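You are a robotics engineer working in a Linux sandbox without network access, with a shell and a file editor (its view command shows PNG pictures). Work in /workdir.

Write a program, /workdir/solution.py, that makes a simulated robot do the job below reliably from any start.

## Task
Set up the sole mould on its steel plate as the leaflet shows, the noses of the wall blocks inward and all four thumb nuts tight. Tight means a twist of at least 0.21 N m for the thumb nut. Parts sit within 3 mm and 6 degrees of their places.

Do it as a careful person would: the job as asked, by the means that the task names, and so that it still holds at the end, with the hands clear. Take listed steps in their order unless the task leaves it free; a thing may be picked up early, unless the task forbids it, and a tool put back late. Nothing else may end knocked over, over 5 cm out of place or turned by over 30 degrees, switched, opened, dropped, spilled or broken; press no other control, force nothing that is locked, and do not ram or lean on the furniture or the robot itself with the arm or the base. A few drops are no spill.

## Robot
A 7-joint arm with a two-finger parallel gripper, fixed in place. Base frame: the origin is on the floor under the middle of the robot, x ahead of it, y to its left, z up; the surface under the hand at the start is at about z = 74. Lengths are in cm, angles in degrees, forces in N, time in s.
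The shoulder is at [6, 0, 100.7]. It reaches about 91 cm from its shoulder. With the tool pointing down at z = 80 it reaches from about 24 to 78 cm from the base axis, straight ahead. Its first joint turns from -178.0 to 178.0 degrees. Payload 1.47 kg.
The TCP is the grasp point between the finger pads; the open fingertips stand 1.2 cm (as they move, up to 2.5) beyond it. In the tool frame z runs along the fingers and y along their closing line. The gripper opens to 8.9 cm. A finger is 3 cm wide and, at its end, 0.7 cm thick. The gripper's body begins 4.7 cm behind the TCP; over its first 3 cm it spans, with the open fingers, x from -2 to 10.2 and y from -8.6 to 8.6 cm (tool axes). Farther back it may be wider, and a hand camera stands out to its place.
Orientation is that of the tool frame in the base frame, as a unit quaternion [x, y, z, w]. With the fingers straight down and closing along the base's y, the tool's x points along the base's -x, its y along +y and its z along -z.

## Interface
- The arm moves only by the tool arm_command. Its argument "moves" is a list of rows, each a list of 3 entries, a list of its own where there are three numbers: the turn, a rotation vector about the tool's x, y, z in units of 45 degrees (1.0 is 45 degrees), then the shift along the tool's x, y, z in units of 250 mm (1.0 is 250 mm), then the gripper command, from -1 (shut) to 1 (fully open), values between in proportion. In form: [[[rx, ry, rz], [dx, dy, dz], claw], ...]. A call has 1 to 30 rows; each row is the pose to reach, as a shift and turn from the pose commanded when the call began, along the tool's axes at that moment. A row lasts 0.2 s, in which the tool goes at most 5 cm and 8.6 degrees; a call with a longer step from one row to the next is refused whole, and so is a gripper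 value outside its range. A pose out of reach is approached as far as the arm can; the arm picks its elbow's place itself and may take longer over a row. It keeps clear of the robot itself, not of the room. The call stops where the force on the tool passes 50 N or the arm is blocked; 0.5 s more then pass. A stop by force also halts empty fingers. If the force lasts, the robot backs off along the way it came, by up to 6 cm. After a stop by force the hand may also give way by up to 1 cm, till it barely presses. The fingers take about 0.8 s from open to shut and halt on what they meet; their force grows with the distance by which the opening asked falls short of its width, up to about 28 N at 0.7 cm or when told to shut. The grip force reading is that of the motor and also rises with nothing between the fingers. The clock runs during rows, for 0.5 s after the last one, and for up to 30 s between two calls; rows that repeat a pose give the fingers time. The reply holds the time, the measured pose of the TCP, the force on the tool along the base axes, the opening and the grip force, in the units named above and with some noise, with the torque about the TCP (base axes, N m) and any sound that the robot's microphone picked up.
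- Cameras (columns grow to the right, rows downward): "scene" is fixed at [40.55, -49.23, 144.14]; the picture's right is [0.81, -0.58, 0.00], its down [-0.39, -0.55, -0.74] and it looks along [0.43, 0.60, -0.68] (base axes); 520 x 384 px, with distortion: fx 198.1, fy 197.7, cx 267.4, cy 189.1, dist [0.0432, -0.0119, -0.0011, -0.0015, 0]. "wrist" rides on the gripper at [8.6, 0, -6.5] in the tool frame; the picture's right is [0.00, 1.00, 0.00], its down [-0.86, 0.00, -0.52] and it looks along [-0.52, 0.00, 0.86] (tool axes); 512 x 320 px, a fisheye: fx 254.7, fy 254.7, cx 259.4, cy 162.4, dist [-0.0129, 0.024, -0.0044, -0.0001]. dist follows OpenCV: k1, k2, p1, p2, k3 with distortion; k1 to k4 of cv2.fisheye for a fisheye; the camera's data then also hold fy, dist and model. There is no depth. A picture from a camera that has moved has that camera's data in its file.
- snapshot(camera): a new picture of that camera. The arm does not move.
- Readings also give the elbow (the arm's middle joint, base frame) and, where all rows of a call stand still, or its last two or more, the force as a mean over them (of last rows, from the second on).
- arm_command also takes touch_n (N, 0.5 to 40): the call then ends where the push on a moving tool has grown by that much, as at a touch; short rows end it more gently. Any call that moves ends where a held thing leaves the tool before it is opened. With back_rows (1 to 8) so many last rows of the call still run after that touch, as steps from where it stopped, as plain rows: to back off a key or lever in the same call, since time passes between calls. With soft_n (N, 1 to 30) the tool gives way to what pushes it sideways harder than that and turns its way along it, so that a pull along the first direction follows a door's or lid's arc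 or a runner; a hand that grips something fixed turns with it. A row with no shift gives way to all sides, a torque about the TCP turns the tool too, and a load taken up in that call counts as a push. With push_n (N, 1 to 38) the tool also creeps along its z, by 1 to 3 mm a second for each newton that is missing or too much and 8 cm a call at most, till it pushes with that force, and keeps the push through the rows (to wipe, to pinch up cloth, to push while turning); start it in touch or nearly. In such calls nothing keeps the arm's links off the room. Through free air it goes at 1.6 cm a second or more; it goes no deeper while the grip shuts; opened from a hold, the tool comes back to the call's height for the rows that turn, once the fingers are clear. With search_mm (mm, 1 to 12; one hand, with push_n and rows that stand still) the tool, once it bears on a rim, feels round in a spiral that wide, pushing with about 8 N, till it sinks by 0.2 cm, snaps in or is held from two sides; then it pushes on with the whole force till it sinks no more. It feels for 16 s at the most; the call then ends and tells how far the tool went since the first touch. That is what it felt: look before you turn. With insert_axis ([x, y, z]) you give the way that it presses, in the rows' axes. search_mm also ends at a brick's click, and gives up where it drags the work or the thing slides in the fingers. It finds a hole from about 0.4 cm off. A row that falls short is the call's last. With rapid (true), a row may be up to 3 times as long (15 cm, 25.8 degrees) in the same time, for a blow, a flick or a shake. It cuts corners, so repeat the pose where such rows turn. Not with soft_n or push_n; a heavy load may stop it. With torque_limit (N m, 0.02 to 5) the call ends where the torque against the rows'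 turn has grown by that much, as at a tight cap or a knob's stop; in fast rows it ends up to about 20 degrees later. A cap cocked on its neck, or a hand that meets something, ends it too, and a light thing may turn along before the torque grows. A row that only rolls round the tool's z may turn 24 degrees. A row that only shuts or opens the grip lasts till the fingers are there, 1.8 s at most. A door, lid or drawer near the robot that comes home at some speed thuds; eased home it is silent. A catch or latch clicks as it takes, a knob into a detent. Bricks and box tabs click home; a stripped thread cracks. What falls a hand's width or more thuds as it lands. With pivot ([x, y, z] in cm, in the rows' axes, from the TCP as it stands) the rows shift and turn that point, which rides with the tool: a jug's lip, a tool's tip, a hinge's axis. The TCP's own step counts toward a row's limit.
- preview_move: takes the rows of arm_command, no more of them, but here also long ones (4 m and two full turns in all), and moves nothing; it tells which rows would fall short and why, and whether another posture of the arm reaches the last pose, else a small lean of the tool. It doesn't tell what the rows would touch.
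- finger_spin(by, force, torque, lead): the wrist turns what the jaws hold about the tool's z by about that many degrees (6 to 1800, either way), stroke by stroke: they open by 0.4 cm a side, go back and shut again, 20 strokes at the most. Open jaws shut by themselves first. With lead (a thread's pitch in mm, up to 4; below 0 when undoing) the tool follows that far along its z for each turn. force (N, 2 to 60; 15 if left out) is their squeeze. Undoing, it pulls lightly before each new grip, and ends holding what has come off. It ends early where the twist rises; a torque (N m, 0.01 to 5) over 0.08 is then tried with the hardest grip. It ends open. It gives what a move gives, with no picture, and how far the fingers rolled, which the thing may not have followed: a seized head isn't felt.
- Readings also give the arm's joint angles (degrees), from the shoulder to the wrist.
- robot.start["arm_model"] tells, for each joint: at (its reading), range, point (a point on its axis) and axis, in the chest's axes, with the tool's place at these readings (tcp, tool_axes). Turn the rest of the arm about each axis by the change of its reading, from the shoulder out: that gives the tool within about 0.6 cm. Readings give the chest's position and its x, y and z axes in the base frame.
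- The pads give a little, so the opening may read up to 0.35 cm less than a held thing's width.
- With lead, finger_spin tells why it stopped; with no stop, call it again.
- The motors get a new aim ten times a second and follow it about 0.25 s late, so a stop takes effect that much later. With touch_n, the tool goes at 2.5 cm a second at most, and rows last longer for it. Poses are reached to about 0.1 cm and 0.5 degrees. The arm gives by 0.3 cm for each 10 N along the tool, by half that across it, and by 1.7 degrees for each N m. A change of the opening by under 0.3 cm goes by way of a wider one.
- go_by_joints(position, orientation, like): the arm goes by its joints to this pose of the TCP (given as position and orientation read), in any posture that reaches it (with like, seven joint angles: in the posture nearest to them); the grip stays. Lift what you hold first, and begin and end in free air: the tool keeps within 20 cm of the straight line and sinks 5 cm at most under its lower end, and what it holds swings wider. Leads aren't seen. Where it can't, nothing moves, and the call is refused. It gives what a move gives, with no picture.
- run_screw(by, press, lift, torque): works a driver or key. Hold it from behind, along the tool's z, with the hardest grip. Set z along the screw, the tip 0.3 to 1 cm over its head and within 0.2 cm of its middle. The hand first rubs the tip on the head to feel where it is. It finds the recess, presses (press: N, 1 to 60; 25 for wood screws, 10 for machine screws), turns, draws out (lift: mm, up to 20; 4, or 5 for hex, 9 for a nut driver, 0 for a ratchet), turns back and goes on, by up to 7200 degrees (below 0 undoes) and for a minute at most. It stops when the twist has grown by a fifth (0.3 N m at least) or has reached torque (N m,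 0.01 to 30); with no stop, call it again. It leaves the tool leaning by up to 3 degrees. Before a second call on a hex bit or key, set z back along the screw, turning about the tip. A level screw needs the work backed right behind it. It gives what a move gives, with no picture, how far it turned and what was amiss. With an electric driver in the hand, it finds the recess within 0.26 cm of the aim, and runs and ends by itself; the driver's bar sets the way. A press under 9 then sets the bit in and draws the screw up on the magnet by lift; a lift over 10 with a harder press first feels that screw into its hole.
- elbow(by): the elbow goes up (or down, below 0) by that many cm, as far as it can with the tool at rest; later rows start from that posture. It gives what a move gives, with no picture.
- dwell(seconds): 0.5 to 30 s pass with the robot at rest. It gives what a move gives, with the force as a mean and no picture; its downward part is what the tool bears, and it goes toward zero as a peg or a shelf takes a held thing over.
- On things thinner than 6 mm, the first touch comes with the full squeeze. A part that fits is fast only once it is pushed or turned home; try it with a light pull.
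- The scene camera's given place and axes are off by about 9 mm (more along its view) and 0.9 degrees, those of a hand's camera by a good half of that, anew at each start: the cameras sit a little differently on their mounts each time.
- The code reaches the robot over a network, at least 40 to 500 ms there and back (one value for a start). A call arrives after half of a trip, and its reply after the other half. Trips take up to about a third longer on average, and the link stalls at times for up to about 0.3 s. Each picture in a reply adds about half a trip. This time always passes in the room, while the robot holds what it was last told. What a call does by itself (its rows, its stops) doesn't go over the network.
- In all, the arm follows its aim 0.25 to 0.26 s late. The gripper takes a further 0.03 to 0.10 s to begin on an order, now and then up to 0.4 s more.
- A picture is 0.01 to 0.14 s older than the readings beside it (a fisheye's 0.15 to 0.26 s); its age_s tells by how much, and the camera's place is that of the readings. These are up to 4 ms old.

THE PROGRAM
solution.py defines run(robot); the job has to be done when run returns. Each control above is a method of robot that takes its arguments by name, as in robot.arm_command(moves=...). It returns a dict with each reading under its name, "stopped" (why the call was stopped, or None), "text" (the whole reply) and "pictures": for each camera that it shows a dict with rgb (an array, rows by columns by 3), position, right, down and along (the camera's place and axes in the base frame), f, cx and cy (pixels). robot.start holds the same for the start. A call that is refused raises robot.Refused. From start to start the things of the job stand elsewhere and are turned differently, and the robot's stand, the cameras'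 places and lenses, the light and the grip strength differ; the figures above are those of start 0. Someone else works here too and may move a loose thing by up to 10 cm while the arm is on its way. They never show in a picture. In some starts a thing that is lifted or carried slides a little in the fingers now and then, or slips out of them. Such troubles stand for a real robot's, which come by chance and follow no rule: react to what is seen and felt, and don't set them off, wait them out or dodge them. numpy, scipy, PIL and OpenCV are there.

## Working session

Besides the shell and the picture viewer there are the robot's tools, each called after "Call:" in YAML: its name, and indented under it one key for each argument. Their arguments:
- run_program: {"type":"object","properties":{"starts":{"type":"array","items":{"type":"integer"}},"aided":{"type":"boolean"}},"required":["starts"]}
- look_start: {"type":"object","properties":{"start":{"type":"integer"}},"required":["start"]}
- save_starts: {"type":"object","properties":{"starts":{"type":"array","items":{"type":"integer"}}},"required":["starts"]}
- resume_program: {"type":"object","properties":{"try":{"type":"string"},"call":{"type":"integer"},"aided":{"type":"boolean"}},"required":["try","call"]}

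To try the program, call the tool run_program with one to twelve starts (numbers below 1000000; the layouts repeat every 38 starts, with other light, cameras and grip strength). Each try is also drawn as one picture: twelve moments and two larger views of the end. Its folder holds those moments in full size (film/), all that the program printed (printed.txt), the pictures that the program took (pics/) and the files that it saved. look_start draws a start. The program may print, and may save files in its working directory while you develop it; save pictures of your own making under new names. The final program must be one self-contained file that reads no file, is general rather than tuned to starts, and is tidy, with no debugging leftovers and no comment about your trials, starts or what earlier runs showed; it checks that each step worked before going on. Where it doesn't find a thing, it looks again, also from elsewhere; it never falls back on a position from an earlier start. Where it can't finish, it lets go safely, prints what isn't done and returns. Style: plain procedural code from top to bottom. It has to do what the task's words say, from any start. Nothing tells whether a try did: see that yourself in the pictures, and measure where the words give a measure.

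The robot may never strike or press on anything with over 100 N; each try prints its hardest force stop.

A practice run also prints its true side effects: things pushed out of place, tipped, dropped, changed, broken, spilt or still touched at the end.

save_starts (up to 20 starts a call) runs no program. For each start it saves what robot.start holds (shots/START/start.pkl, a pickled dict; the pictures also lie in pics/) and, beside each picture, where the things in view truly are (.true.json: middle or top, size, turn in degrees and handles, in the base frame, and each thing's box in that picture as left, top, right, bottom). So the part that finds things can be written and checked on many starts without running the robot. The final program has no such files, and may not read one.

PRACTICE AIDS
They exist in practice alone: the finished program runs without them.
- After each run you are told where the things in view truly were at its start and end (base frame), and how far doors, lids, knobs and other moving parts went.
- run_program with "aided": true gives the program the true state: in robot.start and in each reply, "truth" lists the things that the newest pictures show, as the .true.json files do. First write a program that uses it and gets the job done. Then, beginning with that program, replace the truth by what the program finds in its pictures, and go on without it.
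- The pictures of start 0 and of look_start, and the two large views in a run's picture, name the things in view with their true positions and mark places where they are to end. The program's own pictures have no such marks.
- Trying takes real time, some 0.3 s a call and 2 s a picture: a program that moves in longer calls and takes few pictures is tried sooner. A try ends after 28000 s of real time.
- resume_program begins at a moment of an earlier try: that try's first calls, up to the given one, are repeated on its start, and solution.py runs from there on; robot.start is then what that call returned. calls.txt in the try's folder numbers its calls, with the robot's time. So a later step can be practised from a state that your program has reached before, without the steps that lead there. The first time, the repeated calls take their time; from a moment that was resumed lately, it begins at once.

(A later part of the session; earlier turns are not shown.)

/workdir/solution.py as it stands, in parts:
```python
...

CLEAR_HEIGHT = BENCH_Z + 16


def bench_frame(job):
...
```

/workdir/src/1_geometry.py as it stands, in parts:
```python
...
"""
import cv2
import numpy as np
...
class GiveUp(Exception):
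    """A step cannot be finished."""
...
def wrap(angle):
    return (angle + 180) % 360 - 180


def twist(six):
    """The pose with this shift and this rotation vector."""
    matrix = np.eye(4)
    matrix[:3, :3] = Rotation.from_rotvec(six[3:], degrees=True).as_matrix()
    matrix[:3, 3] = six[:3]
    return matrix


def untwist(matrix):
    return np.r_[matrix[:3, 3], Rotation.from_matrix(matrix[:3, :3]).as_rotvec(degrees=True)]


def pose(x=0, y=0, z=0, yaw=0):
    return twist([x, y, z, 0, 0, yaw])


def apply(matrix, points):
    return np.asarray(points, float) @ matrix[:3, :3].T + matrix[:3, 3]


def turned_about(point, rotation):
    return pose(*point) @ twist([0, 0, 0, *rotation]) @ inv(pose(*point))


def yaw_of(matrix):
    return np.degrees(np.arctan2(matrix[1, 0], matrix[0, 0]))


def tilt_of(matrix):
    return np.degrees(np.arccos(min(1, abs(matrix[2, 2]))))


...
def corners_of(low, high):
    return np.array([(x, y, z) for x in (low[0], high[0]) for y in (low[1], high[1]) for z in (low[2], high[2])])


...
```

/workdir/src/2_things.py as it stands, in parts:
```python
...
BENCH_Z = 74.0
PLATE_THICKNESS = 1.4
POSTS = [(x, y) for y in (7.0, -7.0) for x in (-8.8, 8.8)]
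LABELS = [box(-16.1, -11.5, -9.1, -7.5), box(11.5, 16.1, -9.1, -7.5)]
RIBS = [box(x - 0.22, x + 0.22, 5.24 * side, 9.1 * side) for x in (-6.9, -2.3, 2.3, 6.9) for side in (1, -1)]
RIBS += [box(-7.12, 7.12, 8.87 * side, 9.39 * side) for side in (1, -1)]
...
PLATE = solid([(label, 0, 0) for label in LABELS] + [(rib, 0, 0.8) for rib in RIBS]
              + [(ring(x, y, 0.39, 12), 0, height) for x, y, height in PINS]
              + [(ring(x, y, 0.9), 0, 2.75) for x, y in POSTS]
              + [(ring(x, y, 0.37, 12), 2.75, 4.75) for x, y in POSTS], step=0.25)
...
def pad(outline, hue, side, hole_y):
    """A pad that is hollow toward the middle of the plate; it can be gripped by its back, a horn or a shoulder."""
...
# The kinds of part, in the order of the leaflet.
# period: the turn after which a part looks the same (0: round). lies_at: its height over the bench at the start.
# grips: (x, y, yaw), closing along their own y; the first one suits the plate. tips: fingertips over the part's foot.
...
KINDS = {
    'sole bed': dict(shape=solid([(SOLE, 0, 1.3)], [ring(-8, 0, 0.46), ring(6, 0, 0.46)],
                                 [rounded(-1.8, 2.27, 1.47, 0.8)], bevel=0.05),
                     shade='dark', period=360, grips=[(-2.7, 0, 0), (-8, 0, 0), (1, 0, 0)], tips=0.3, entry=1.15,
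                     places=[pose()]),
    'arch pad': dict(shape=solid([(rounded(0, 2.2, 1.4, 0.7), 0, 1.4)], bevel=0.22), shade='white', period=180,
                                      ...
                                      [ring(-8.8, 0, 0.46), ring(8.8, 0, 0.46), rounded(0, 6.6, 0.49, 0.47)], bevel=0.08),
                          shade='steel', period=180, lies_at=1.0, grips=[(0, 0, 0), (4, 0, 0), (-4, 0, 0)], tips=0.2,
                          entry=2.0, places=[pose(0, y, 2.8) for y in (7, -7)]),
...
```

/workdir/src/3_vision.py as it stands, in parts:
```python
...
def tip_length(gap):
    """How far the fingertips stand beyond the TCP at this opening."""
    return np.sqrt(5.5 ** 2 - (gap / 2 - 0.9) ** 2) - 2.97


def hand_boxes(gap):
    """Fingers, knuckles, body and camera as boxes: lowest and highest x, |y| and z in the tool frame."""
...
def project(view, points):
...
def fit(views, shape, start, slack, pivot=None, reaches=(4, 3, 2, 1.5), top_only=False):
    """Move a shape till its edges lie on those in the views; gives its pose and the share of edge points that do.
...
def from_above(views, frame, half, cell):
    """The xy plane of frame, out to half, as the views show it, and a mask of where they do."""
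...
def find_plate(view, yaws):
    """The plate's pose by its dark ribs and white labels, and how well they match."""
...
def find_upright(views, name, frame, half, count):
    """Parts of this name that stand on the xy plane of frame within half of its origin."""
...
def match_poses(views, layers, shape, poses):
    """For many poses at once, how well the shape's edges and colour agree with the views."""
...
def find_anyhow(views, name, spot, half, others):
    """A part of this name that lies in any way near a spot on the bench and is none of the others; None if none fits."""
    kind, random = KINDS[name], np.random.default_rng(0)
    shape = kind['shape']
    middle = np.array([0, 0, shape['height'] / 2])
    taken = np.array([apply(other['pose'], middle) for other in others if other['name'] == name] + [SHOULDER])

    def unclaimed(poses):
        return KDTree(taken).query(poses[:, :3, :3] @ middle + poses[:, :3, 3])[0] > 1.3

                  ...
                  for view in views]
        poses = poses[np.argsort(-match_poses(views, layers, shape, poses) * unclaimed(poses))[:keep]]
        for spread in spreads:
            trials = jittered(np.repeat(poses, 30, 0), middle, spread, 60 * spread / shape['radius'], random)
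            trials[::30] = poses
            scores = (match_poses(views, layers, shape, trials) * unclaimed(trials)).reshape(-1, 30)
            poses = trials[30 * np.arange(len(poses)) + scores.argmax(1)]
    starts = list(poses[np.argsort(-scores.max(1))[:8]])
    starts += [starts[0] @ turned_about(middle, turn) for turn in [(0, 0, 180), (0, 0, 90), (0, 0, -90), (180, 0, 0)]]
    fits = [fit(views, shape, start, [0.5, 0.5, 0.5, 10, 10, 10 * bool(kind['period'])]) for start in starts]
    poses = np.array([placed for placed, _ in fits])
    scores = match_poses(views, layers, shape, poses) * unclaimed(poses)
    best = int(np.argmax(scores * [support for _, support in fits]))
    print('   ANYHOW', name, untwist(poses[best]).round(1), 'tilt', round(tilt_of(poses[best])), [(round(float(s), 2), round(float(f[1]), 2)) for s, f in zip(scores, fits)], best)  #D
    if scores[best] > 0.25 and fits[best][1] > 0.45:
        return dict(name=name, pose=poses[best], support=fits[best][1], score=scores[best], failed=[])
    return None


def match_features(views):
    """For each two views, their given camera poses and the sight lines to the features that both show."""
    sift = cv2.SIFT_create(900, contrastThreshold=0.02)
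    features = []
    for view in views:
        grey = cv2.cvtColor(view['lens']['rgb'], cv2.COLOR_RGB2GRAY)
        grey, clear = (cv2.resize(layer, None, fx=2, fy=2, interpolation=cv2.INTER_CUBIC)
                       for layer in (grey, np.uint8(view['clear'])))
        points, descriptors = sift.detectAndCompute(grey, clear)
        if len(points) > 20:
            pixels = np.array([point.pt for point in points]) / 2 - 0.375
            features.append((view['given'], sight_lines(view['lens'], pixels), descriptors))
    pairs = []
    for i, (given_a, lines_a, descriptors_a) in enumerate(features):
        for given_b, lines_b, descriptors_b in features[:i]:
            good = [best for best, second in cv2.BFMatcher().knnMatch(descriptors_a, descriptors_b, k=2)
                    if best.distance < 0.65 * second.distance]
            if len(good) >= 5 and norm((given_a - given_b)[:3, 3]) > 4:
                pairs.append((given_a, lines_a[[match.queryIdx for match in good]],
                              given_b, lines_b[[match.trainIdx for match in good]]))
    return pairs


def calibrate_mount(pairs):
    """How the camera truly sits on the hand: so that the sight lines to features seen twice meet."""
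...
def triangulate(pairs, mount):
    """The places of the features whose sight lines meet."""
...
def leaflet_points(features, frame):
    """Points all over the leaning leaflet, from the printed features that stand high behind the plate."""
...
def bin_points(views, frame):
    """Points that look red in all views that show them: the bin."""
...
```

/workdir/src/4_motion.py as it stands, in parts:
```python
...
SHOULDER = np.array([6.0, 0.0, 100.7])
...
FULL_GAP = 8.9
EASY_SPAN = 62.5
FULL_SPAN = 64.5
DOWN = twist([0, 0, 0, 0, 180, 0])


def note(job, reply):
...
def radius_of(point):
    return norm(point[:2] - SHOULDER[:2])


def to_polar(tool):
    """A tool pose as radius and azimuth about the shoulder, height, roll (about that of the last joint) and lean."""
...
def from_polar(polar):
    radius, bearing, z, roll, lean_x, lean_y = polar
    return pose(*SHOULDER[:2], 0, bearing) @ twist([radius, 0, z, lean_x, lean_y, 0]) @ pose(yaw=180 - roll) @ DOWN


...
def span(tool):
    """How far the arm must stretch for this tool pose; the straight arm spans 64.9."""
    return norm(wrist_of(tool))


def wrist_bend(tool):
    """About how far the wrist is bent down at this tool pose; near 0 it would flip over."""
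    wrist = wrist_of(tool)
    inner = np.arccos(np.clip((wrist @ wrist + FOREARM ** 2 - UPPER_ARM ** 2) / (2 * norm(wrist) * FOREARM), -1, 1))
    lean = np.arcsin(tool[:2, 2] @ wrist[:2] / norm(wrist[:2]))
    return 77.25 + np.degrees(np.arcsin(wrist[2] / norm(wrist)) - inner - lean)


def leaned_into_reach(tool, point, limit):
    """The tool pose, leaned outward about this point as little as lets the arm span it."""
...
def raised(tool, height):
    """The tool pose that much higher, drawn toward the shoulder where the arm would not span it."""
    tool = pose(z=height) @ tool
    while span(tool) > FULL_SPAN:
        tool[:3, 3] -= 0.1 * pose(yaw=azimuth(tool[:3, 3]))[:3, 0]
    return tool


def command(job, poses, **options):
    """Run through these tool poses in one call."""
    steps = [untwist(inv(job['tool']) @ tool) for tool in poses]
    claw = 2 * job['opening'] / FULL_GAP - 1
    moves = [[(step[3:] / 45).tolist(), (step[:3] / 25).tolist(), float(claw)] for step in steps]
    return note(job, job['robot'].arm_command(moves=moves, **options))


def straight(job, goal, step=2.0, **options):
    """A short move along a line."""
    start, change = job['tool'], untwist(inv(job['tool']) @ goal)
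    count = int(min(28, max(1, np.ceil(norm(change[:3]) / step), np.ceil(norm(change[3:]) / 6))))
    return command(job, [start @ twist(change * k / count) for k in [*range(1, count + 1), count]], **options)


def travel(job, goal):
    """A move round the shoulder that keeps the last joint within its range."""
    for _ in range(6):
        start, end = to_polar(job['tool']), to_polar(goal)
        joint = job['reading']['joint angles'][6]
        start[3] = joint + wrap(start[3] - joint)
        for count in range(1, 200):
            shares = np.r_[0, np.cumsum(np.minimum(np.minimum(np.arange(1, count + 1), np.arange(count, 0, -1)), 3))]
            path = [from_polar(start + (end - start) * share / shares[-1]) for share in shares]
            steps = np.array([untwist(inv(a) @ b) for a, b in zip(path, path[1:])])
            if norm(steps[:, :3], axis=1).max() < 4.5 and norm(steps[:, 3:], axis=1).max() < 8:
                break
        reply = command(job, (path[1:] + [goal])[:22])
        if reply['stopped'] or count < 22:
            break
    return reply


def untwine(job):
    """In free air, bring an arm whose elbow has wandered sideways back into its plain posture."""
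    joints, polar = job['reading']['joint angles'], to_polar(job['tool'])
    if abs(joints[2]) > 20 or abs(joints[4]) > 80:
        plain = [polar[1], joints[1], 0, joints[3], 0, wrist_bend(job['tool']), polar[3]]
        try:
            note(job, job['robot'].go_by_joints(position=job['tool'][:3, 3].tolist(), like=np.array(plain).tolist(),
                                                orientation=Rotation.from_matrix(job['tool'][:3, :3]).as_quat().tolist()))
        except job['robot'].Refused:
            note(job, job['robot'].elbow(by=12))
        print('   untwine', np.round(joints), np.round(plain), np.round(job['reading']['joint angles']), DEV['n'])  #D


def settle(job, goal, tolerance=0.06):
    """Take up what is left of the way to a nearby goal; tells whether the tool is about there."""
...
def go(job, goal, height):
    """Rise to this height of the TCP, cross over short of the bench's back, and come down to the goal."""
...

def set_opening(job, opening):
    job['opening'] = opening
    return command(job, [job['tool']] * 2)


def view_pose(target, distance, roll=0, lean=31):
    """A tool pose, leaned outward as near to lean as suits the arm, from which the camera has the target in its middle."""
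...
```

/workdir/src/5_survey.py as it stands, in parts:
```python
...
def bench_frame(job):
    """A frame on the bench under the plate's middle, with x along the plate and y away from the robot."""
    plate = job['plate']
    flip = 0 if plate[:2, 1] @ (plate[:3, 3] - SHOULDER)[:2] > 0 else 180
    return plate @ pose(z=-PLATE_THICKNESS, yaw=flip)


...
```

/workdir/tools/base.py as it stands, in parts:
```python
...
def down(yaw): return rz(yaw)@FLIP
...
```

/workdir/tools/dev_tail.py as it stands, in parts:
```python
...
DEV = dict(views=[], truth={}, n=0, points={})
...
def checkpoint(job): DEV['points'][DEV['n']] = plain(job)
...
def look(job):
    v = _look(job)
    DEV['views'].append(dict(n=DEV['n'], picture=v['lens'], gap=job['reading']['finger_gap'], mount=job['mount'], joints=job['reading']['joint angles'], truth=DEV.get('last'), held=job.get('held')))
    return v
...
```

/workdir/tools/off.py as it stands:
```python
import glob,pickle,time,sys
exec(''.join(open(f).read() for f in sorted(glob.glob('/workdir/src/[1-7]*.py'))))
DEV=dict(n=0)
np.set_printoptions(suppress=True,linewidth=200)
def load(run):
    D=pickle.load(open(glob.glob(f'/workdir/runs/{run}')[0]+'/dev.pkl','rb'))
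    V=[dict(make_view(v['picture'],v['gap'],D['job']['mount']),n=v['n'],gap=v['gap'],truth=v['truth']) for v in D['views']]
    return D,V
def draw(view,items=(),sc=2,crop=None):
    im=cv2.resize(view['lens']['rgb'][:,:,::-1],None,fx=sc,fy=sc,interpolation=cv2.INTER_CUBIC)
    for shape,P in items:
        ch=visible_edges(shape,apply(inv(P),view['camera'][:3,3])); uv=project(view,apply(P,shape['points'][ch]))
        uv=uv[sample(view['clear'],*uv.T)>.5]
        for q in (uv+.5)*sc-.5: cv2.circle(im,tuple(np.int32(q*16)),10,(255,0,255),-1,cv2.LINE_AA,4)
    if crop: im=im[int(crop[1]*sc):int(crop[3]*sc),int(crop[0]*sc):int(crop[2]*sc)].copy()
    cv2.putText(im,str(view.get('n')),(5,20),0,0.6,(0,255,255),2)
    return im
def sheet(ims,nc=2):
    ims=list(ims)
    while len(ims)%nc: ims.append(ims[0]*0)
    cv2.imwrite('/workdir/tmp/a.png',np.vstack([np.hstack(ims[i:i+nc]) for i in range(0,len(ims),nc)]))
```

```bash
cd /workdir && ls shots | head -30 | tr '\n' ' '; python3 - <<'E'
exec(open('/workdir/tools/off.py').read())
import json
for s in sorted(os.listdir('shots') if 'os' in dir() else __import__('os').listdir('shots'),key=int):
    T={}
    for f in glob.glob(f'shots/{s}/pics/*.true.json'):
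        J=json.load(open(f)); J=J if isinstance(J,list) else J.get('things',J)
        for t in J: T[(t['name'],tuple(t.get('centre',t.get('middle'))))]=t
    pl=[t for t in T.values() if t['name']=='mould plate']
    if not pl: print(s,'no plate'); continue
    job=dict(plate=pose(*pl[0]['centre'][:2],75.4,pl[0]['yaw'])); F=bench_frame(job)
    P=np.array([apply(inv(F),t['centre']) for t in T.values() if t['name'] in KINDS])
    print(s,len(P),'robot',apply(inv(F),SHOULDER)[:2].round(),'x',P[:,0].min().round(),P[:,0].max().round(),'y',P[:,1].min().round(),P[:,1].max().round(),'rmax',max(radius_of(np.array(t['centre'])) for t in T.values() if t['name'] in KINDS).round(),[(t['name'],apply(inv(F),t['centre']).round().tolist()) for t in T.values() if t['name'] not in KINDS and t['name']!='mould plate'])
E
```

```text
0 1 10 11 12 13 14 15 16 17 18 19 2 3 4 5 6 7 8 9 0 15 robot [ -6. -60.] x -53.0 47.0 y -28.0 9.0 rmax 75.0 []
1 15 robot [  4. -63.] x -43.0 44.0 y -27.0 14.0 rmax 82.0 []
2 15 robot [ -6. -54.] x -46.0 46.0 y -21.0 20.0 rmax 83.0 []
3 15 robot [  3. -45.] x -54.0 45.0 y -21.0 20.0 rmax 72.0 []
4 15 robot [ -4. -52.] x -46.0 47.0 y -21.0 12.0 rmax 73.0 []
5 15 robot [  9. -64.] x -50.0 46.0 y -28.0 15.0 rmax 83.0 []
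6 15 robot [  6. -59.] x -43.0 52.0 y -31.0 10.0 rmax 80.0 []
7 15 robot [ -4. -47.] x -52.0 45.0 y -29.0 14.0 rmax 69.0 []
8 15 robot [  1. -48.] x -48.0 51.0 y -18.0 16.0 rmax 73.0 []
9 15 robot [ -8. -44.] x -49.0 43.0 y -19.0 9.0 rmax 74.0 []
10 15 robot [  1. -52.] x -50.0 44.0 y -24.0 8.0 rmax 69.0 []
11 15 robot [ -2. -59.] x -47.0 49.0 y -24.0 10.0 rmax 78.0 []
12 15 robot [-14. -52.] x -46.0 54.0 y -22.0 19.0 rmax 84.0 []
13 15 robot [ 16. -54.] x -42.0 52.0 y -33.0 20.0 rmax 82.0 []
14 15 robot [ 16. -47.] x -49.0 53.0 y -27.0 24.0 rmax 72.0 []
15 15 robot [ -5. -55.] x -49.0 45.0 y -24.0 11.0 rmax 76.0 []
16 15 robot [-22. -47.] x -51.0 51.0 y -26.0 21.0 rmax 83.0 []
17 15 robot [-13. -49.] x -46.0 52.0 y -27.0 16.0 rmax 79.0 []
18 15 robot [ -6. -51.] x -55.0 39.0 y -22.0 20.0 rmax 78.0 []
19 15 robot [ -5. -54.] x -52.0 48.0 y -22.0 16.0 rmax 72.0 []
```

```bash
cd /workdir && python3 - <<'E'
import re
s=open('src/4_motion.py').read()
s=s.replace('''DOWN = twist([0, 0, 0, 0, 180, 0])
''','''CLEAR_HEIGHT = BENCH_Z + 16
DOWN = twist([0, 0, 0, 0, 180, 0])
''')
a=s.index('def travel('); b=s.index('def untwine(')
s=s[:a]+'''def empty_hand_lift(tool):
    """How much an empty hand at this pose must rise to pass over everything."""
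    return max(0, CLEAR_HEIGHT - tool[2, 3])


def travel(job, goal, lift):
    """A move round the shoulder, raised by lift(pose), that keeps the last joint within its range."""
    for _ in range(6):
        start, end = to_polar(job['tool']), to_polar(goal)
        joint = job['reading']['joint angles'][6]
        start[3] = joint + wrap(start[3] - joint)
        for count in range(1, 200):
            shares = np.r_[0, np.cumsum(np.minimum(np.minimum(np.arange(1, count + 1), np.arange(count, 0, -1)), 3))]
            path = [from_polar(start + (end - start) * share / shares[-1]) for share in shares[1:]]
            path = [job['tool']] + [raised(tool, lift(tool)) for tool in path]
            steps = np.array([untwist(inv(a) @ b) for a, b in zip(path, path[1:])])
            if norm(steps[:, :3], axis=1).max() < 4.5 and norm(steps[:, 3:], axis=1).max() < 8:
                break
        if command(job, (path[1:] + path[-1:])[:22])['stopped']:
            return False
        if count < 22:
            return True
    return False


'''+s[b:]
a=s.index('def go('); b=s.index('def set_opening(')
s=s[:a]+'''def go(job, goal, lift=empty_hand_lift):
    """Rise by lift(pose), cross over short of the bench's back, and come down to the goal."""
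    for extra in (0, 5):
        if lift(job['tool']) + extra > 0.5:
            straight(job, raised(job['tool'], lift(job['tool']) + extra), step=3)
        start, end = to_polar(job['tool']), to_polar(raised(goal, lift(goal) + extra))
        corners = [[job['inner'], *polar[1:]] for polar in (start, end)
                   if polar[0] > job['inner'] + 3 and abs(start[1] - end[1]) > 12]
        if all(travel(job, from_polar(polar), lift) for polar in corners + [end]):
            if job['held'] is None:
                untwine(job)
            if lift(goal) + extra > 0.05:
                straight(job, goal)
            return
    raise GiveUp('the way of the arm is blocked')


'''+s[b:]
open('src/4_motion.py','w').write(s)

s=open('src/3_vision.py').read()
a=s.index("    poses = np.array([placed for placed, _ in fits])"); b=s.index('def match_features')
s=s[:a]+'''    poses, support = (np.array(column) for column in zip(*fits))
    scores = match_poses(views, layers, shape, poses) * unclaimed(poses)
    best = int(np.argmax(scores * support * np.where(poses[:, 2, 2] < -0.3, 0.85, 1)))
    print('   ANYHOW', name, untwist(poses[best]).round(1), 'tilt', round(tilt_of(poses[best])), [(round(float(s), 2), round(float(f[1]), 2)) for s, f in zip(scores, fits)], best)  #D
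    if scores[best] < 0.3 or support[best] < 0.5:
        return []
    over = 180 if poses[best, 2, 2] < 0 and name not in ('sole bed', 'thumb nut') else 0
    return [dict(name=name, pose=poses[best] @ turned_about(middle, (over, 0, 0)), support=support[best],
                 score=scores[best], failed=[])]


'''+s[b:]
s=s.replace('''    """A part of this name that lies in any way near a spot on the bench and is none of the others; None if none fits."""''',
'''    """The part of this name, if any, that lies in whatever way near a spot on the bench and is none of the others."""''')
s=s.replace('''    starts += [starts[0] @ turned_about(middle, turn) for turn in [(0, 0, 180), (0, 0, 90), (0, 0, -90), (180, 0, 0)]]
''','''    starts = starts[:4] + [starts[0] @ turned_about(middle, turn) for turn in [(0, 0, 180), (0, 0, 90), (0, 0, -90), (180, 0, 0)]]
''')
open('src/3_vision.py','w').write(s)
E
cat > src/5_survey.py <<'E'
# ---------------------------------------------------------------- finding the plate and the parts

def bench_frame(job):
    """A frame on the bench under the plate's middle, with x along the plate and y away from the robot."""
    plate = job['plate']
    flip = 0 if plate[:2, 1] @ (plate[:3, 3] - SHOULDER)[:2] > 0 else 180
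    return plate @ pose(z=-PLATE_THICKNESS, yaw=flip)


def beside_plate(job, points):
    """How far these points are from the plate, seen from above."""
    return norm(np.maximum(np.abs(apply(inv(job['plate']), points)[..., :2]) - PLATE_HALF, 0), axis=-1)


def distance_to(part, point):
    """How far a point lies outside the part's outline, seen from above (below 0 inside)."""
    outline = np.float32(apply(part['pose'], np.pad(KINDS[part['name']]['shape']['outline'], ((0, 0), (0, 1))))[:, :2])
    return -cv2.pointPolygonTest(outline, point[:2].tolist(), True)


def look_at(job, target, distance, roll=0, lean=31):
    job['opening'] = FULL_GAP
    go(job, view_pose(target, distance, roll, lean))
    return look(job)


def survey(job, shift=0):
    """Pictures of the whole bench; with a shift, from other places."""
    frame = bench_frame(job)
    return [look_at(job, apply(frame, [x + shift, y, 0]), 35, 4 * shift) for x, y in SURVEY_SPOTS]


def locate_plate(job):
    """Find the plate, calibrate the camera's mount on all that is seen, and measure the plate; gives views and features."""
    for bearing in (12, 40, -20, 70, -50):
        views = [look_at(job, apply(pose(*SHOULDER[:2], 0, bearing), [52, 0, BENCH_Z]), 42)]
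        job['plate'], score = find_plate(views[0], np.arange(0, 360, 4))
        print('PLATE', untwist(job['plate']).round(1), score)  #D
        if score < 0.3:
            continue
        close = [look_at(job, job['plate'][:3, 3], distance, roll, lean) for roll, lean, distance in
                 [(0, 31, 26), (-60, 0, 28), (-130, 0, 26), (-90, 25, 30), (0, 0, 24), (90, 25, 30), (130, 0, 26), (60, 0, 28)]]
        job['plate'], score = find_plate(close[0], yaw_of(job['plate']) + np.arange(-8, 8.1))
        if score < 0.4:
            continue
        views += close + survey(job)
        pairs = match_features(views)
        job['mount'] = calibrate_mount(pairs)
        for view in views:
            view['camera'] = view['given'] @ job['mount']
        rough, _ = find_plate(close[0], yaw_of(job['plate']) + np.arange(-4, 4.1, 0.5))
        fits = [fit(close, PLATE, rough @ pose(yaw=yaw), [1, 1, 0.5, 0, 0, 3], reaches=(4, 3, 2, 1.5, 1.5))
                for yaw in (0, 180)]
        job['plate'], support = max(fits, key=lambda result: result[1])
        print('PLATE', untwist(job['plate']).round(2), score, [round(f[1], 2) for f in fits], untwist(job['mount']).round(2))  #D
        if support > 0.55:
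            return views, triangulate(pairs, job['mount'])
    raise GiveUp('the mould plate was not found')


def find_on_bench(job, views, name, frame, half, count):
    """Well-fitting parts of this name that stand upright beside the plate."""
    found = [part for z in KINDS[name].get('lies_at', [0])
             for part in find_upright(views, name, frame @ pose(z=z), half, count)]
    if len(views) < 5: print('   FIND', name, [(f['pose'][:3, 3].round(1).tolist(), round(float(f['score']), 2), round(float(f['support']), 2)) for f in found])  #D
    return [part for part in found if part['score'] > 0.38 and part['support'] > 0.55
            and radius_of(part['pose'][:3, 3]) < 95 and beside_plate(job, part['pose'][:3, 3]) > 0.5]


def list_loose_parts(job, views):
    """List what still lies on the bench: the best matches that do not overlap."""
    wanted = {name: sum(step[0] == name for step in job['to do']) for name in KINDS}
    found = [part for name, count in wanted.items() if count
             for part in find_on_bench(job, views, name, bench_frame(job), (64, 40), count + 3)]
    job['loose'] = []
    for part in sorted(found, key=lambda part: -part['score'] * part['support']):
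        if wanted[part['name']] and all(distance_to(other, part['pose'][:3, 3]) > 1 for other in job['loose']):
            job['loose'].append(part)
            wanted[part['name']] -= 1
    print('LOOSE', [(p['name'][:5], round(float(p['score']), 2), round(float(p['support']), 2)) for p in job['loose']], 'MISSING', {k: v for k, v in wanted.items() if v})  #D


def body_points(part):
    shape = KINDS[part['name']]['shape']
    top = np.pad(shape['face'][::11], ((0, 0), (0, 1)), constant_values=shape['height'])
    return apply(part['pose'], np.vstack([shape['points'], top]))


def map_bench(job):
    """Find the plate and the parts, the tall things to keep clear of, and the ground on which parts may be set down."""
    views, features = locate_plate(job)
    list_loose_parts(job, views)
    frame = bench_frame(job)
    corners = apply(frame, corners_of([*-PLATE_HALF, 0], [*PLATE_HALF, 0]))
    bodies = np.vstack([corners] + [body_points(part) for part in job['loose']])
    tall = np.vstack([leaflet_points(features, frame), bin_points(views, frame)])
    job['tall'] = tall[KDTree(bodies[:, :2]).query(tall[:, :2])[0] > 2.5]
    job['rests'] = np.vstack([corners] + [body_points(part) for part in job['loose'] if 'lies_at' in KINDS[part['name']]])
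    job['ground'] = cv2.convexHull(np.float32(bodies[:, :2]))
    job['inner'] = radius_of(frame[:3, 3]) + 9


def find_again(job, part):
    """Look for a part round the place where it was; one that is not there is struck from the list."""
    job['loose'] = [other for other in job['loose'] if other is not part]
    spot, views = np.r_[part['pose'][:2, 3], bench_frame(job)[2, 3]], []
    for distance, roll, lean in [(28, 0, 31), (28, 70, 10), (28, -70, 10)]:
        views.append(look_at(job, spot, distance, roll, lean))
        found = [new for new in find_on_bench(job, views, part['name'], pose(*spot), (16, 16), 4)
                 if all(distance_to(other, new['pose'][:3, 3]) > 0.5 for other in job['loose'])]
        if any(new['support'] > 0.75 for new in found):
            break
    else:
        tumbled = find_anyhow(views, part['name'], spot, (16, 16), job['loose'] + job['placed'])
        found = tumbled if all(new['support'] + 0.15 < other['support'] for new in found for other in tumbled) and tumbled else found
    job['loose'] += sorted(found, key=lambda new: -new['score'] * new['support'])[:1]


def search_bench(job, name, shift):
    """Survey the whole bench anew for a missing part, however it lies."""
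    views = survey(job, shift)
    list_loose_parts(job, views)
    if all(part['name'] != name for part in job['loose']):
        found = []
        for x, y in [(0, 0), *SURVEY_SPOTS]:
            spot = apply(bench_frame(job), [x, y, 0])
            nearest = sorted(views, key=lambda view: norm(apply(view['camera'], [0, 0, 35]) - spot))[:3]
            found += find_anyhow(nearest, name, spot, (18, 18), job['loose'] + job['placed'])
        for part in sorted(found, key=lambda part: -part['score'] * part['support'])[:1]:
            find_again(job, part)


E
python3 - <<'E'
s=open('/workdir/src/2_things.py').read()
s=s.replace("PLATE_THICKNESS = 1.4\n","PLATE_THICKNESS = 1.4\nPLATE_HALF = np.array([17.0, 10.0])\nSURVEY_SPOTS = [(-44, -18), (-44, 12), (-24, 10), (-18, -18), (0, 12), (8, -18), (26, 12), (46, 10), (40, -18)]\n")
s=s.replace("lies_at=1.0","lies_at=[1.0, 0]").replace("lies_at: its height over the bench at the start.","lies_at: the heights over the bench at which it is sought.")
open('/workdir/src/2_things.py','w').write(s)
E
cat > src/6_handling.py <<'E'
# ---------------------------------------------------------------- choosing a grasp

MOST_LEAN = 42


def obstacles(job, without=None):
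    """Points on the plate and on all parts but one."""
    top = np.mgrid[-17:17.1:0.5, -10:10.1:0.5, 0:1].reshape(3, -1).T
    return np.vstack([apply(job['plate'], np.vstack([top, PLATE['points']]))]
                     + [body_points(part) for part in job['loose'] + job['placed'] if part is not without])


def clearance(tool, gap, points):
    """The least distance of the hand from these points (below 0 where one is inside it)."""
    local = apply(inv(tool), points)
    local[:, 1] = np.abs(local[:, 1])
    least = 10.0
    for low, high in hand_boxes(gap):
        beyond = np.maximum(low - local, local - high)
        least = (norm(np.maximum(beyond, 0), axis=1) + np.minimum(beyond.max(1), 0)).min(initial=least)
    return least


def stays_above(tool, gap, z):
    """Whether the fingertips stay just above this height, and the rest of the hand well above it."""
    lowest = [apply(tool, corners_of(low * [1, 0, 1] - high * [0, 1, 0], high))[:, 2].min() for low, high in hand_boxes(gap)]
    return lowest[0] > z + 0.1 and min(lowest[2:]) > z + 1.5


def hold_for(kind, grip, flip, lean, tips):
    """The tool's pose in the part's frame for a grip, leaned about the closing line, and the width gripped."""
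    frame = pose(grip[0], grip[1], 0, grip[2] + flip)
    rim = apply(inv(frame), kind['shape']['points'])
    across = rim[(np.abs(rim[:, 0]) < 1.5) & (np.abs(rim[:, 1]) < 3.6), 1]
    width, sine = np.ptp(across), np.sin(np.radians(lean))
    between_tips = twist([-1.4 * sine, across.min() + width / 2, tips + 1.5 * abs(sine), 0, lean, 0])
    return frame @ between_tips @ DOWN @ pose(z=-tip_length(width)), width


def strain(job, tool, limit):
    """A cost for the arm's posture at this tool pose and for its nearness to tall things; infinite out of reach."""
    if tool[2, 2] > -np.cos(np.radians(MOST_LEAN + 3)) or span(tool) > limit:
        return np.inf
    roll = abs(to_polar(tool)[3])
    if roll > 166 - 0.6 * tilt_of(tool) or wrist_bend(tool) < 13 + 0.25 * tilt_of(tool):
        return np.inf
    return (roll / 150) ** 4 + 0.3 * max(0, span(tool) - EASY_SPAN) + 3 * max(0, 3 - clearance(tool, 6, job['tall']))


def same_places(kind, place):
    """All poses that are this place for a part of this kind."""
    return [place @ pose(yaw=yaw) for yaw in range(0, 360, kind['period'] or 15)]


def plan_grasps(job, part, place):
    """Ways to grip a part, each with a cost. Those with a target take it to its place, the others only set it aside."""
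    kind = KINDS[part['name']]
    around = obstacles(job, part)
    around = around[norm(around[:, :2] - part['pose'][:2, 3], axis=1) < 22]
    upright = part['pose'][2, 2] > 0.9999
    plans = []
    for (number, grip), flip, lean, back in product(enumerate(kind['grips']), (0, 180), range(-90, 91, 6),
                                                    [0] if upright else [0, 0.4, 0.8, 1.2]):
        direct = upright and (number == 0 or not kind['period']) and abs(lean) <= (12 if kind['period'] else 0)
        tips = kind['tips'] if direct else min(kind['tips'], 0.4)
        hold, width = hold_for(kind, grip, flip, lean, tips)
        hold = hold @ pose(z=-back)
        tool = part['pose'] @ hold
        cost = strain(job, tool, FULL_SPAN - 0.2) + abs(lean) / (4 if direct else 15) + 4 * back + 10 * abs(tool[2, 1])
        if cost == np.inf or (number, flip, lean) in part['failed'] or not stays_above(tool, width, bench_frame(job)[2, 3]):
            continue
        if not stays_above(hold_for(kind, grip, flip, np.clip(lean, -MOST_LEAN, MOST_LEAN), tips)[0], width, 0):
            continue
        room, spare = max((min(0.5, clearance(tool, width + spare, around)), spare) for spare in (1.8, 1.4, 1.0))
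        cost += 30 * (0.5 - room) + 2 * (1.8 - spare) + max(0, abs(lean) - MOST_LEAN) / 5
        plan = dict(part=part, hold=hold, width=width, opening=width + spare, key=(number, flip, lean), target=None,
                    cost=cost + 12 + 0.5 * norm(grip[:2]))
        for target in same_places(kind, place) if direct else []:
            tool = leaned_into_reach(target @ hold, target[:3, 3], FULL_SPAN)
            total = cost + strain(job, tool, FULL_SPAN) + 2 * norm(untwist(inv(tool) @ target @ hold)[3:])
            total -= 2 * min(6, max(0, radius_of(target[:3, 3]) - 70.5) * 2.2)
            if total < plan['cost']:
                plan.update(target=target, cost=total)
        plans.append(plan)
    return plans


def free_spot(job, part, hold, place):
    """A pose on the bench, in easy reach, to which this hold can bring a part and from which it can be fitted."""
    kind, frame = KINDS[part['name']], bench_frame(job)
    around = KDTree(np.vstack([obstacles(job, part), job['tall'], job['rests']])[:, :2])
    fitting = [hold_for(kind, kind['grips'][0], flip, 0, kind['tips'])[0] for flip in (0, 180)]
    fitting = [other for other in fitting
               if any(abs(to_polar(target @ other)[3]) < 160 for target in same_places(kind, place))]
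    rim = kind['shape']['points'][::7]
    spots = [frame @ pose(x, y) for x in np.arange(-50, 50.1, 2.5) for y in np.arange(-30, 15.1, 2.5)]
    spots = [spot for spot in spots if 42 < radius_of(spot[:3, 3]) < 67
             and cv2.pointPolygonTest(job['ground'], spot[:2, 3].tolist(), True) > 2]
    room = min(kind['shape']['radius'], 6) + 4
    spots.sort(key=lambda spot: 8 * max(0, room - around.query(spot[:2, 3])[0]) + norm((spot - part['pose'])[:2, 3]))
    poses = [spot @ pose(yaw=yaw) for spot in spots[:40] for yaw in range(0, 360, 15)]
    return min(poses, key=lambda spot: strain(job, spot @ hold, EASY_SPAN)
               + min(strain(job, spot @ other, EASY_SPAN) for other in fitting)
               + abs(to_polar(spot @ hold)[4]) / 15 + 3 * max(0, 3.5 - around.query(apply(spot, rim)[:, :2])[0].min())
               + norm((spot - part['pose'])[:2, 3]) / 15)


# ---------------------------------------------------------------- picking up and setting down

def measure(job, part, slack):
    """Fit a lying part anew in a fresh picture; tells whether it is still there."""
    kind = KINDS[part['name']]
    placed, support = fit([look(job)], kind['shape'], part['pose'], [slack, slack, 0, 0, 0, 8 * slack * bool(kind['period'])],
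                          pose(*part['pose'][:3, 3]), (6, 4, 3, 2, 1.5))
    print('   measure', untwist(inv(part['pose']) @ placed)[[0, 1, 5]].round(2), round(support, 2), DEV['n'], true_offset(part['name'], placed))  #D
    if support > 0.45:
        part['pose'] = placed
    return support > 0.45


def backed_off(tool, distance):
    """The tool pose moved as nearly upward as the way between its fingers allows."""
    way = np.array([0, 0, 1]) - tool[2, 1] * tool[:3, 1]
    return raised(pose(*distance * way / norm(way)) @ tool, 0)


def pick_up(job, plan):
    """Grip a part as planned; tells whether it is held."""
    part = plan['part']
    kind = KINDS[part['name']]
    job['opening'] = plan['opening']
    go(job, backed_off(part['pose'] @ plan['hold'], 10))
    if not measure(job, part, 0.6):
        return False
    above = np.ptp(body_points(part)[:, 2]) + 1.0
    straight(job, backed_off(part['pose'] @ plan['hold'], above), step=2.5)
    if not measure(job, part, 0.3):
        return False
    goal = part['pose'] @ plan['hold']
    settle(job, backed_off(goal, above), 0.12)
    straight(job, goal, step=0.5, touch_n=5)
    print('   at grasp', untwist(inv(goal) @ job['tool']).round(2), job['reading']['stopped'])  #D
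    there = job['tool'][2, 3] < goal[2, 3] + 0.3 if job['reading']['stopped'] else settle(job, goal, 0.1)
    if not there or not -0.7 < set_opening(job, 0)['finger_gap'] - plan['width'] < 0.6:
        print('   NO GRIP', there, job['reading']['finger_gap'], round(plan['width'], 2))  #D
        part['failed'].append(plan['key'])
        set_opening(job, plan['opening'])
        straight(job, backed_off(job['tool'], above))
        return False
    held = inv(job['tool']) @ part['pose']
    held[1, 3] = inv(plan['hold'])[1, 3]
    view = look(job)
    seen, support = fit([view], kind['shape'], view['tool'] @ held, [0.2, 0.2, 0, 0, 0, 3 * bool(kind['period'])])
    job['held'] = inv(view['tool']) @ seen
    print('   held', untwist(job['held'] @ plan['hold']).round(2), round(support, 2), DEV['n'], job['reading']['finger_gap'], round(plan['width'], 2), true_offset(part['name'], seen, view['tool']))  #D
    return True


def measure_held(job, part):
    """Fit the part in the fingers anew; tells whether it still sits about as it was gripped."""
    shape, view = KINDS[part['name']]['shape'], look(job)
    start = view['tool'] @ job['held']
    seen, support = fit([view], shape, start, [0.2, 0.02, 0, 0, 0, 0.5], view['tool'])
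    fits = [fit([view], shape, view['tool'] @ twist([x, 0, z, 0, pitch, 0]) @ job['held'], [0.4, 0.02, 0.3, 0.3, 5, 0.5],
                view['tool'], (6, 4, 3, 2, 1.5))
            for x, z, pitch in [(0, 0, 0), (0, 0.4, 0), (0, 0.8, 0), (-0.5, 0, 0), (0, 0, 10), (0, 0, -10)]]
    slid, better = max(fits, key=lambda result: result[1])
    middle = [0, 0, shape['height'] / 2]
    shift = norm(project(view, apply(slid, middle)) - project(view, apply(start, middle)))
    print('   hold', untwist(inv(view['tool']) @ seen @ inv(job['held']))[[0, 5]].round(2), round(support, 2), untwist(inv(view['tool']) @ slid @ inv(job['held']))[[0, 2, 4]].round(2), round(better, 2), 'px', round(shift, 1), DEV['n'], job['reading']['finger_gap'], true_offset(part['name'], start, view['tool']))  #D
    steady = better < support + 0.2 or shift < 3 and tilt_of(inv(start) @ slid) < 5
    job['held'] = inv(view['tool']) @ (seen if steady else slid)
    return steady


def tool_for(job, target):
    """The tool pose that puts the held part at the target."""
    return leaned_into_reach(target @ inv(job['held']), target[:3, 3], FULL_SPAN + 0.2)


def height_over(job, target):
    return (job['tool'] @ job['held'])[2, 3] - target[2, 3]


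def carry(job, part, target):
    """Bring the held part to a pose in free air: just over the parts on the bench, and over the studs near the plate."""
    def lift(tool):
        points = apply(tool @ job['held'], KINDS[part['name']]['shape']['points'][::9])
        return max(0, job['plate'][2, 3] + np.interp(beside_plate(job, points).min(), (4, 10), (6.2, 3)) - points[:, 2].min())

    go(job, tool_for(job, target), lift)


def let_go(job, width):
    job['held'] = None
    set_opening(job, min(FULL_GAP, width + 1.0))
    straight(job, raised(job['tool'], 7), step=2.5)


def set_aside(job, part, place):
    """Set the held part down upright, or near enough to fall upright, where the hand can grip it from above."""
    fingers = job['held'][2, :3]
    axis = np.cross(fingers, [0, 0, -1])
    tipped = twist([0, 0, 0, *axis / (norm(axis) + 1e-9) * max(0, np.degrees(np.arccos(-fingers[2].clip(-1, 1))) - MOST_LEAN)])
    spot = free_spot(job, part, tipped @ inv(job['held']), place)
    resting = spot @ pose(z=-body_points(dict(part, pose=tipped))[:, 2].min()) @ tipped
    carry(job, part, pose(z=3.5) @ resting)
    measure_held(job, part)
    settle(job, tool_for(job, pose(z=3) @ resting), 0.15)
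    straight(job, tool_for(job, pose(z=-0.6) @ resting), step=0.4, touch_n=4)
    print('   set down', untwist(inv(resting) @ job['tool'] @ job['held']).round(2), to_polar(job['tool']).round(), DEV['n'])  #D
    part.update(pose=spot, failed=[])
    let_go(job, job['reading']['finger_gap'] + 0.4)


def lower_into(job, part, target):
    """Lower the held part onto its pins or stud, feeling for them if need be; tells whether it is down."""
    kind = KINDS[part['name']]
    entry, rest = kind['entry'], kind.get('rests_at', 0)
    carry(job, part, pose(z=entry + 1.2) @ target)
    for _ in range(3):
        if not measure_held(job, part):
            return False
        settle(job, tool_for(job, pose(z=entry + 0.2) @ target))
        print('   hover', untwist(inv(target) @ job['tool'] @ job['held']).round(2))  #D
        straight(job, tool_for(job, pose(z=rest - 0.3) @ target), step=0.2, soft_n=1.5, touch_n=5 if rest else 12)
        print('   down', untwist(inv(target) @ job['tool'] @ job['held']).round(2), job['reading']['wrist_force'], DEV['n'])  #D
        if height_over(job, target) > rest + 0.25:
            command(job, [job['tool']] * 3, push_n=8 if rest else 12, search_mm=4)
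            print('   search', untwist(inv(target) @ job['tool'] @ job['held']).round(2), job['reading']['wrist_force'], DEV['n'], (job['reading']['stopped'] or '')[:120])  #D
        if height_over(job, target) < rest + 0.25:
            return True
        straight(job, raised(job['tool'], entry + 1.2 - height_over(job, target)), step=0.5)
    return False


E
cat > src/7_steps.py <<'E'
# ---------------------------------------------------------------- the job

NUT_TORQUE = 0.30


def tighten(job, target):
    """Spin the held nut down its stud; tells whether it got tight on the cover."""
    held, job['held'] = job['held'], None
    for _ in range(6):
        before = job['tool'][2, 3]
        reply = note(job, job['robot'].finger_spin(by=1800, lead=1.25, torque=NUT_TORQUE))
        height = (job['tool'] @ held)[2, 3] - target[2, 3]
        print('   spin', untwist(inv(target) @ job['tool'] @ held).round(2), DEV['n'], reply['finger_gap'], extra(reply))  #D
        if 'twist' in (reply['stopped'] or ''):
            return height < 0.3
        if height < -0.6 or height > 0.3 and job['tool'][2, 3] > before - 0.1:
            return False
    return False


def sits_right(job, name, target):
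    """Whether a picture shows a part of this name at its place."""
    kind = KINDS[name]
    view = look(job)
    for top in (True, False):  #D
        seen, support = fit([view], kind['shape'], target, [0.2, 0.2, 0.2, 3, 3, 2 * bool(kind['period'])], top_only=top)  #D
        flat, support2 = fit([view], kind['shape'], target, [0.1, 0.1, 0, 0, 0, 1 * bool(kind['period'])], top_only=top)  #D
        print('   placed', untwist(inv(target) @ seen).round(2), round(support, 2), untwist(inv(target) @ flat)[[0, 1, 5]].round(2), round(support2, 2), DEV['n'], true_offset(name, target))  #D
    return True


def bring(job, plan, place):
    """Pick a part up and put it in its place, or set it aside for a better grip; tells whether it is in its place."""
    part, target = plan['part'], plan['target']
    if not pick_up(job, plan):
        find_again(job, part)
        return False
    if target is None or not lower_into(job, part, target):
        set_aside(job, part, place)
        return False
    fast = part['name'] != 'thumb nut' or tighten(job, target)
    part['pose'] = target
    let_go(job, plan['width'])
    if fast and sits_right(job, part['name'], target):
        job['loose'] = [other for other in job['loose'] if other is not part]
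        job['placed'].append(part)
        return True
    find_again(job, part)
    return False


def fit_part(job, name, place):
    """Get a part of this name into its place, whatever it takes."""
    shifts = [8, -8]
    for _ in range(12):
        parts = [part for part in job['loose'] if part['name'] == name]
        plans = [plan for part in parts for plan in plan_grasps(job, part, place)]
        if not plans and not shifts:
            raise GiveUp(f'the {name} cannot be gripped where it lies' if parts else f'no {name} was found')
        if not plans:
            search_bench(job, name, shifts.pop())
            continue
        plan = min(plans, key=lambda plan: plan['cost'] + norm((plan['part']['pose'] - place)[:2, 3]) / 30)
        print(name, plan['part']['pose'][:3, 3].round(1), 'r', radius_of(plan['part']['pose'][:3, 3]).round(1), 'tilt', round(tilt_of(plan['part']['pose'])), plan['key'], round(plan['cost'], 1), 'direct' if plan['target'] is not None else 'fetch', DEV['n'])  #D
        try:
            if bring(job, plan, place):
                return
        except Slipped:
            plan['part']['pose'], job['held'] = job['tool'] @ job['held'], None
            print('   SLIPPED', untwist(inv(job['plate']) @ plan['part']['pose']).round(1), DEV['n'], job['reading']['stopped'])  #D
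            find_again(job, plan['part'])
    raise GiveUp(f'the {name} does not go into its place')


def run(robot):
    job = dict(robot=robot, mount=np.eye(4), opening=FULL_GAP, inner=np.inf, held=None, loose=[], placed=[])
    job['to do'] = [(name, place) for name, kind in KINDS.items() for place in kind['places']]
    DEV['J'] = job  #D
    note(job, robot.start)
    map_bench(job)
    while job['to do']:
        name, place = job['to do'][0]
        checkpoint(job)  #D
        fit_part(job, name, job['plate'] @ place)
        job['to do'].pop(0)
    look_at(job, job['plate'][:3, 3], 30)
E
sed -i 's/^import cv2$/from itertools import product\n\nimport cv2/' src/1_geometry.py
cat >> tools/dev_tail.py <<'E'
def true_offset(name, placed, axes=None):
    c = apply(placed, [0, 0, KINDS[name]['shape']['height'] / 2])
    ts = [t for t in DEV.get('last') or [] if t['name'] == name]
    if not ts: return ''
    t = min(ts, key=lambda t: norm(t['centre'] - c)); d = np.array(t['centre']) - c
    if norm(d) > 12: return ''
    per = KINDS[name]['period'] or 1
    return 'TRUE %s yaw %.0f tilt %s' % ((d @ (placed if axes is None else axes)[:3, :3]).round(1), (t.get('yaw', 0) - yaw_of(placed) + 45) % 90 - 45 if per > 1 else 0, t.get('tilt'))
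E
cat > tmp/t11.py <<'E'
exec(open('/workdir/tools/off.py').read())
ims=[]
for run in ('012_start2','012_start5','012_start16','008_start12'):
    D,V=load(run); job=dict(D['points'][40]) if 'points' in D else dict(D['job'])
    V=V[:18]; job['to do']=[(name, place) for name, kind in KINDS.items() for place in kind['places']]; job['placed']=[]
    pairs=match_features(V); F=triangulate(pairs,job['mount'])
    locate_plate=lambda job:(V,F)
    t=time.time(); map_bench(job); print(run,time.time()-t,len(job['tall']))
    fr=bench_frame(job); im,_=from_above(V,fr,(70,45),0.2); im=np.uint8(np.clip(im,0,255))[:,:,::-1].copy()
    for p in apply(inv(fr),job['tall']): cv2.circle(im,(int((p[0]+70)/.2),int((p[1]+45)/.2)),1,(255,int(p[2]*9),0),-1)
    for name,place in job['to do']:
        for part in job['loose']:
            if part['name']==name and not part.get('d'):
                part['d']=1; t=time.time(); pl=plan_grasps(job,part,job['plate']@place)
                if not pl: print('  NONE',name); break
                b=min(pl,key=lambda p:p['cost'])
                if b['target'] is None:
                    sp=free_spot(job,part,b['hold'],job['plate']@place); q=apply(inv(fr),sp[:3,3]); cv2.circle(im,(int((q[0]+70)/.2),int((q[1]+45)/.2)),5,(255,0,255),2)
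                    print('  ',name,round(radius_of(part['pose'][:3,3])),b['key'],round(b['cost'],1),to_polar(part['pose']@b['hold']).round(),to_polar(sp@b['hold']).round(),round(strain(job,sp@b['hold'],EASY_SPAN),1),round(time.time()-t,1))
                elif b['cost']>5: print('  ',name,'direct',b['key'],round(b['cost'],1))
                break
    ims.append(im[::-1])
sheet(ims,2)
E
time python3 tmp/t11.py
```

```text
LOOSE [('red w', 0.78, 0.96), ('red w', 0.76, 0.95), ('toe p', 0.83, 0.87), ('sole ', 0.77, 0.9), ('blue ', 0.71, 0.97), ('arch ', 0.87, 0.76), ('heel ', 0.81, 0.81), ('slott', 0.77, 0.84), ('blue ', 0.71, 0.91), ('thumb', 0.75, 0.85), ('green', 0.67, 0.93), ('thumb', 0.71, 0.83), ('slott', 0.71, 0.82), ('green', 0.58, 0.95), ('thumb', 0.71, 0.72), ('thumb', 0.56, 0.85)] MISSING {}
012_start2 47.30231475830078 1757
   arch pad 68 (1, 180, 18) 16.4 [ 68.  48.  77.   1.  -0. -18.] [ 65.  75.  77.  -1.   0. -18.] 0.0 7.1
   toe pad 82 (1, 0, 36) 17.5 [ 84.  17.  77.  21. -13. -34.] [ 70.   5.  77. -56.  30. -20.] 0.0 4.1
   red wall block 83 (1, 180, 42) 15.3 [ 82.   7.  77. -38.  26. -33.] [ 66.   5.  77.  79. -41.  -8.] 0.1 5.3
   blue wall block direct (0, 180, 12) 5.7Traceback (most recent call last):
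  File "/workdir/tmp/t11.py", line 4, in <module>
    D,V=load(run); job=dict(D['points'][40]) if 'points' in D else dict(D['job'])
                            ~~~~~~~~~~~^^^^
KeyError: 40

real	1m34.987s
user	1m36.093s
sys	0m1.212s
```

```bash
cd /workdir && sed -i "s/dict(D\['points'\]\[40\])/dict(D['points'][min(D['points'])])/; s/('012_start2','012_start5','012_start16','008_start12')/('012_start5','012_start16','008_start12','012_start2')/" tmp/t11.py && time python3 tmp/t11.py
```

```text
LOOSE [('toe p', 0.8, 0.94), ('red w', 0.77, 0.95), ('blue ', 0.76, 0.95), ('thumb', 0.77, 0.93), ('blue ', 0.76, 0.93), ('thumb', 0.76, 0.93), ('red w', 0.7, 1.0), ('sole ', 0.75, 0.93), ('slott', 0.75, 0.92), ('arch ', 0.77, 0.87), ('green', 0.72, 0.91), ('slott', 0.7, 0.93), ('thumb', 0.73, 0.88), ('heel ', 0.74, 0.85), ('green', 0.68, 0.92), ('thumb', 0.61, 0.92)] MISSING {}
012_start5 47.38620138168335 2323
   heel pad 76 (3, 0, 6) 14.5 [73. 70. 77. -3.  0. -6.] [64. 72. 77.  5. -1. -6.] 0.0 6.4
  NONE toe pad
LOOSE [('sole ', 0.78, 0.97), ('blue ', 0.76, 0.97), ('red w', 0.74, 0.97), ('heel ', 0.81, 0.86), ('thumb', 0.73, 0.95), ('blue ', 0.71, 0.97), ('green', 0.7, 0.97), ('toe p', 0.8, 0.83), ('thumb', 0.72, 0.91), ('red w', 0.76, 0.86), ('slott', 0.73, 0.9), ('green', 0.68, 0.95), ('thumb', 0.72, 0.89), ('arch ', 0.76, 0.82), ('slott', 0.69, 0.87), ('thumb', 0.63, 0.91)] MISSING {}
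012_start16 54.64822053909302 2114
   toe pad 83 (2, 0, 42) 17.8 [ 83. -44.  77. -36.  25. -34.] [ 70. -61.  77.  68. -39. -16.] 0.0 3.7
   red wall block 80 (1, 180, 24) 14.0 [ 80. -60.  77.   2.  -1. -24.] [ 65. -61.  77. -36.  14. -19.] 0.0 5.2
   blue wall block direct (0, 180, 0) 7.2
   thumb nut 72 (2, 180, 6) 12.4 [ 72. -52.  77.   3.  -0.  -6.] [ 65. -60.  77.  -6.   1.  -6.] 0.0 7.4
LOOSE [('red w', 0.77, 0.98), ('blue ', 0.78, 0.96), ('sole ', 0.76, 0.98), ('red w', 0.79, 0.93), ('thumb', 0.74, 0.95), ('blue ', 0.75, 0.93), ('thumb', 0.71, 0.97), ('green', 0.7, 0.98), ('heel ', 0.77, 0.87), ('green', 0.68, 0.98), ('slott', 0.74, 0.91), ('thumb', 0.68, 0.95), ('slott', 0.67, 0.95), ('thumb', 0.71, 0.9), ('toe p', 0.74, 0.78), ('arch ', 0.49, 0.85)] MISSING {}
008_start12 45.765069246292114 1529
   toe pad 84 (4, 180, 30) 16.0 [ 81.  10.  77.  -9.   5. -30.] [ 53. -12.  77. -74.  29.  -8.] 0.1 6.0
   red wall block 84 (1, 0, 36) 14.8 [ 83.  -9.  77.  -9.   5. -36.] [ 56. -10.  77.  65. -33. -15.] 0.0 5.7
   green wall block direct (0, 180, 0) 12.9
LOOSE [('red w', 0.78, 0.96), ('red w', 0.76, 0.95), ('toe p', 0.83, 0.87), ('sole ', 0.77, 0.9), ('blue ', 0.71, 0.97), ('arch ', 0.87, 0.76), ('heel ', 0.81, 0.81), ('slott', 0.77, 0.84), ('blue ', 0.71, 0.91), ('thumb', 0.75, 0.85), ('green', 0.67, 0.93), ('thumb', 0.71, 0.83), ('slott', 0.71, 0.82), ('green', 0.58, 0.95), ('thumb', 0.71, 0.72), ('thumb', 0.56, 0.85)] MISSING {}
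012_start2 48.397000789642334 1757
   arch pad 68 (1, 180, 18) 16.4 [ 68.  48.  77.   1.  -0. -18.] [ 65.  75.  77.  -1.   0. -18.] 0.0 6.5
   toe pad 82 (1, 0, 36) 17.5 [ 84.  17.  77.  21. -13. -34.] [ 70.   5.  77. -56.  30. -20.] 0.0 3.9
   red wall block 83 (1, 180, 42) 15.3 [ 82.   7.  77. -38.  26. -33.] [ 66.   5.  77.  79. -41.  -8.] 0.1 5.6
   blue wall block direct (0, 180, 12) 5.7
real	6m11.271s
user	6m19.307s
sys	0m4.543s
```

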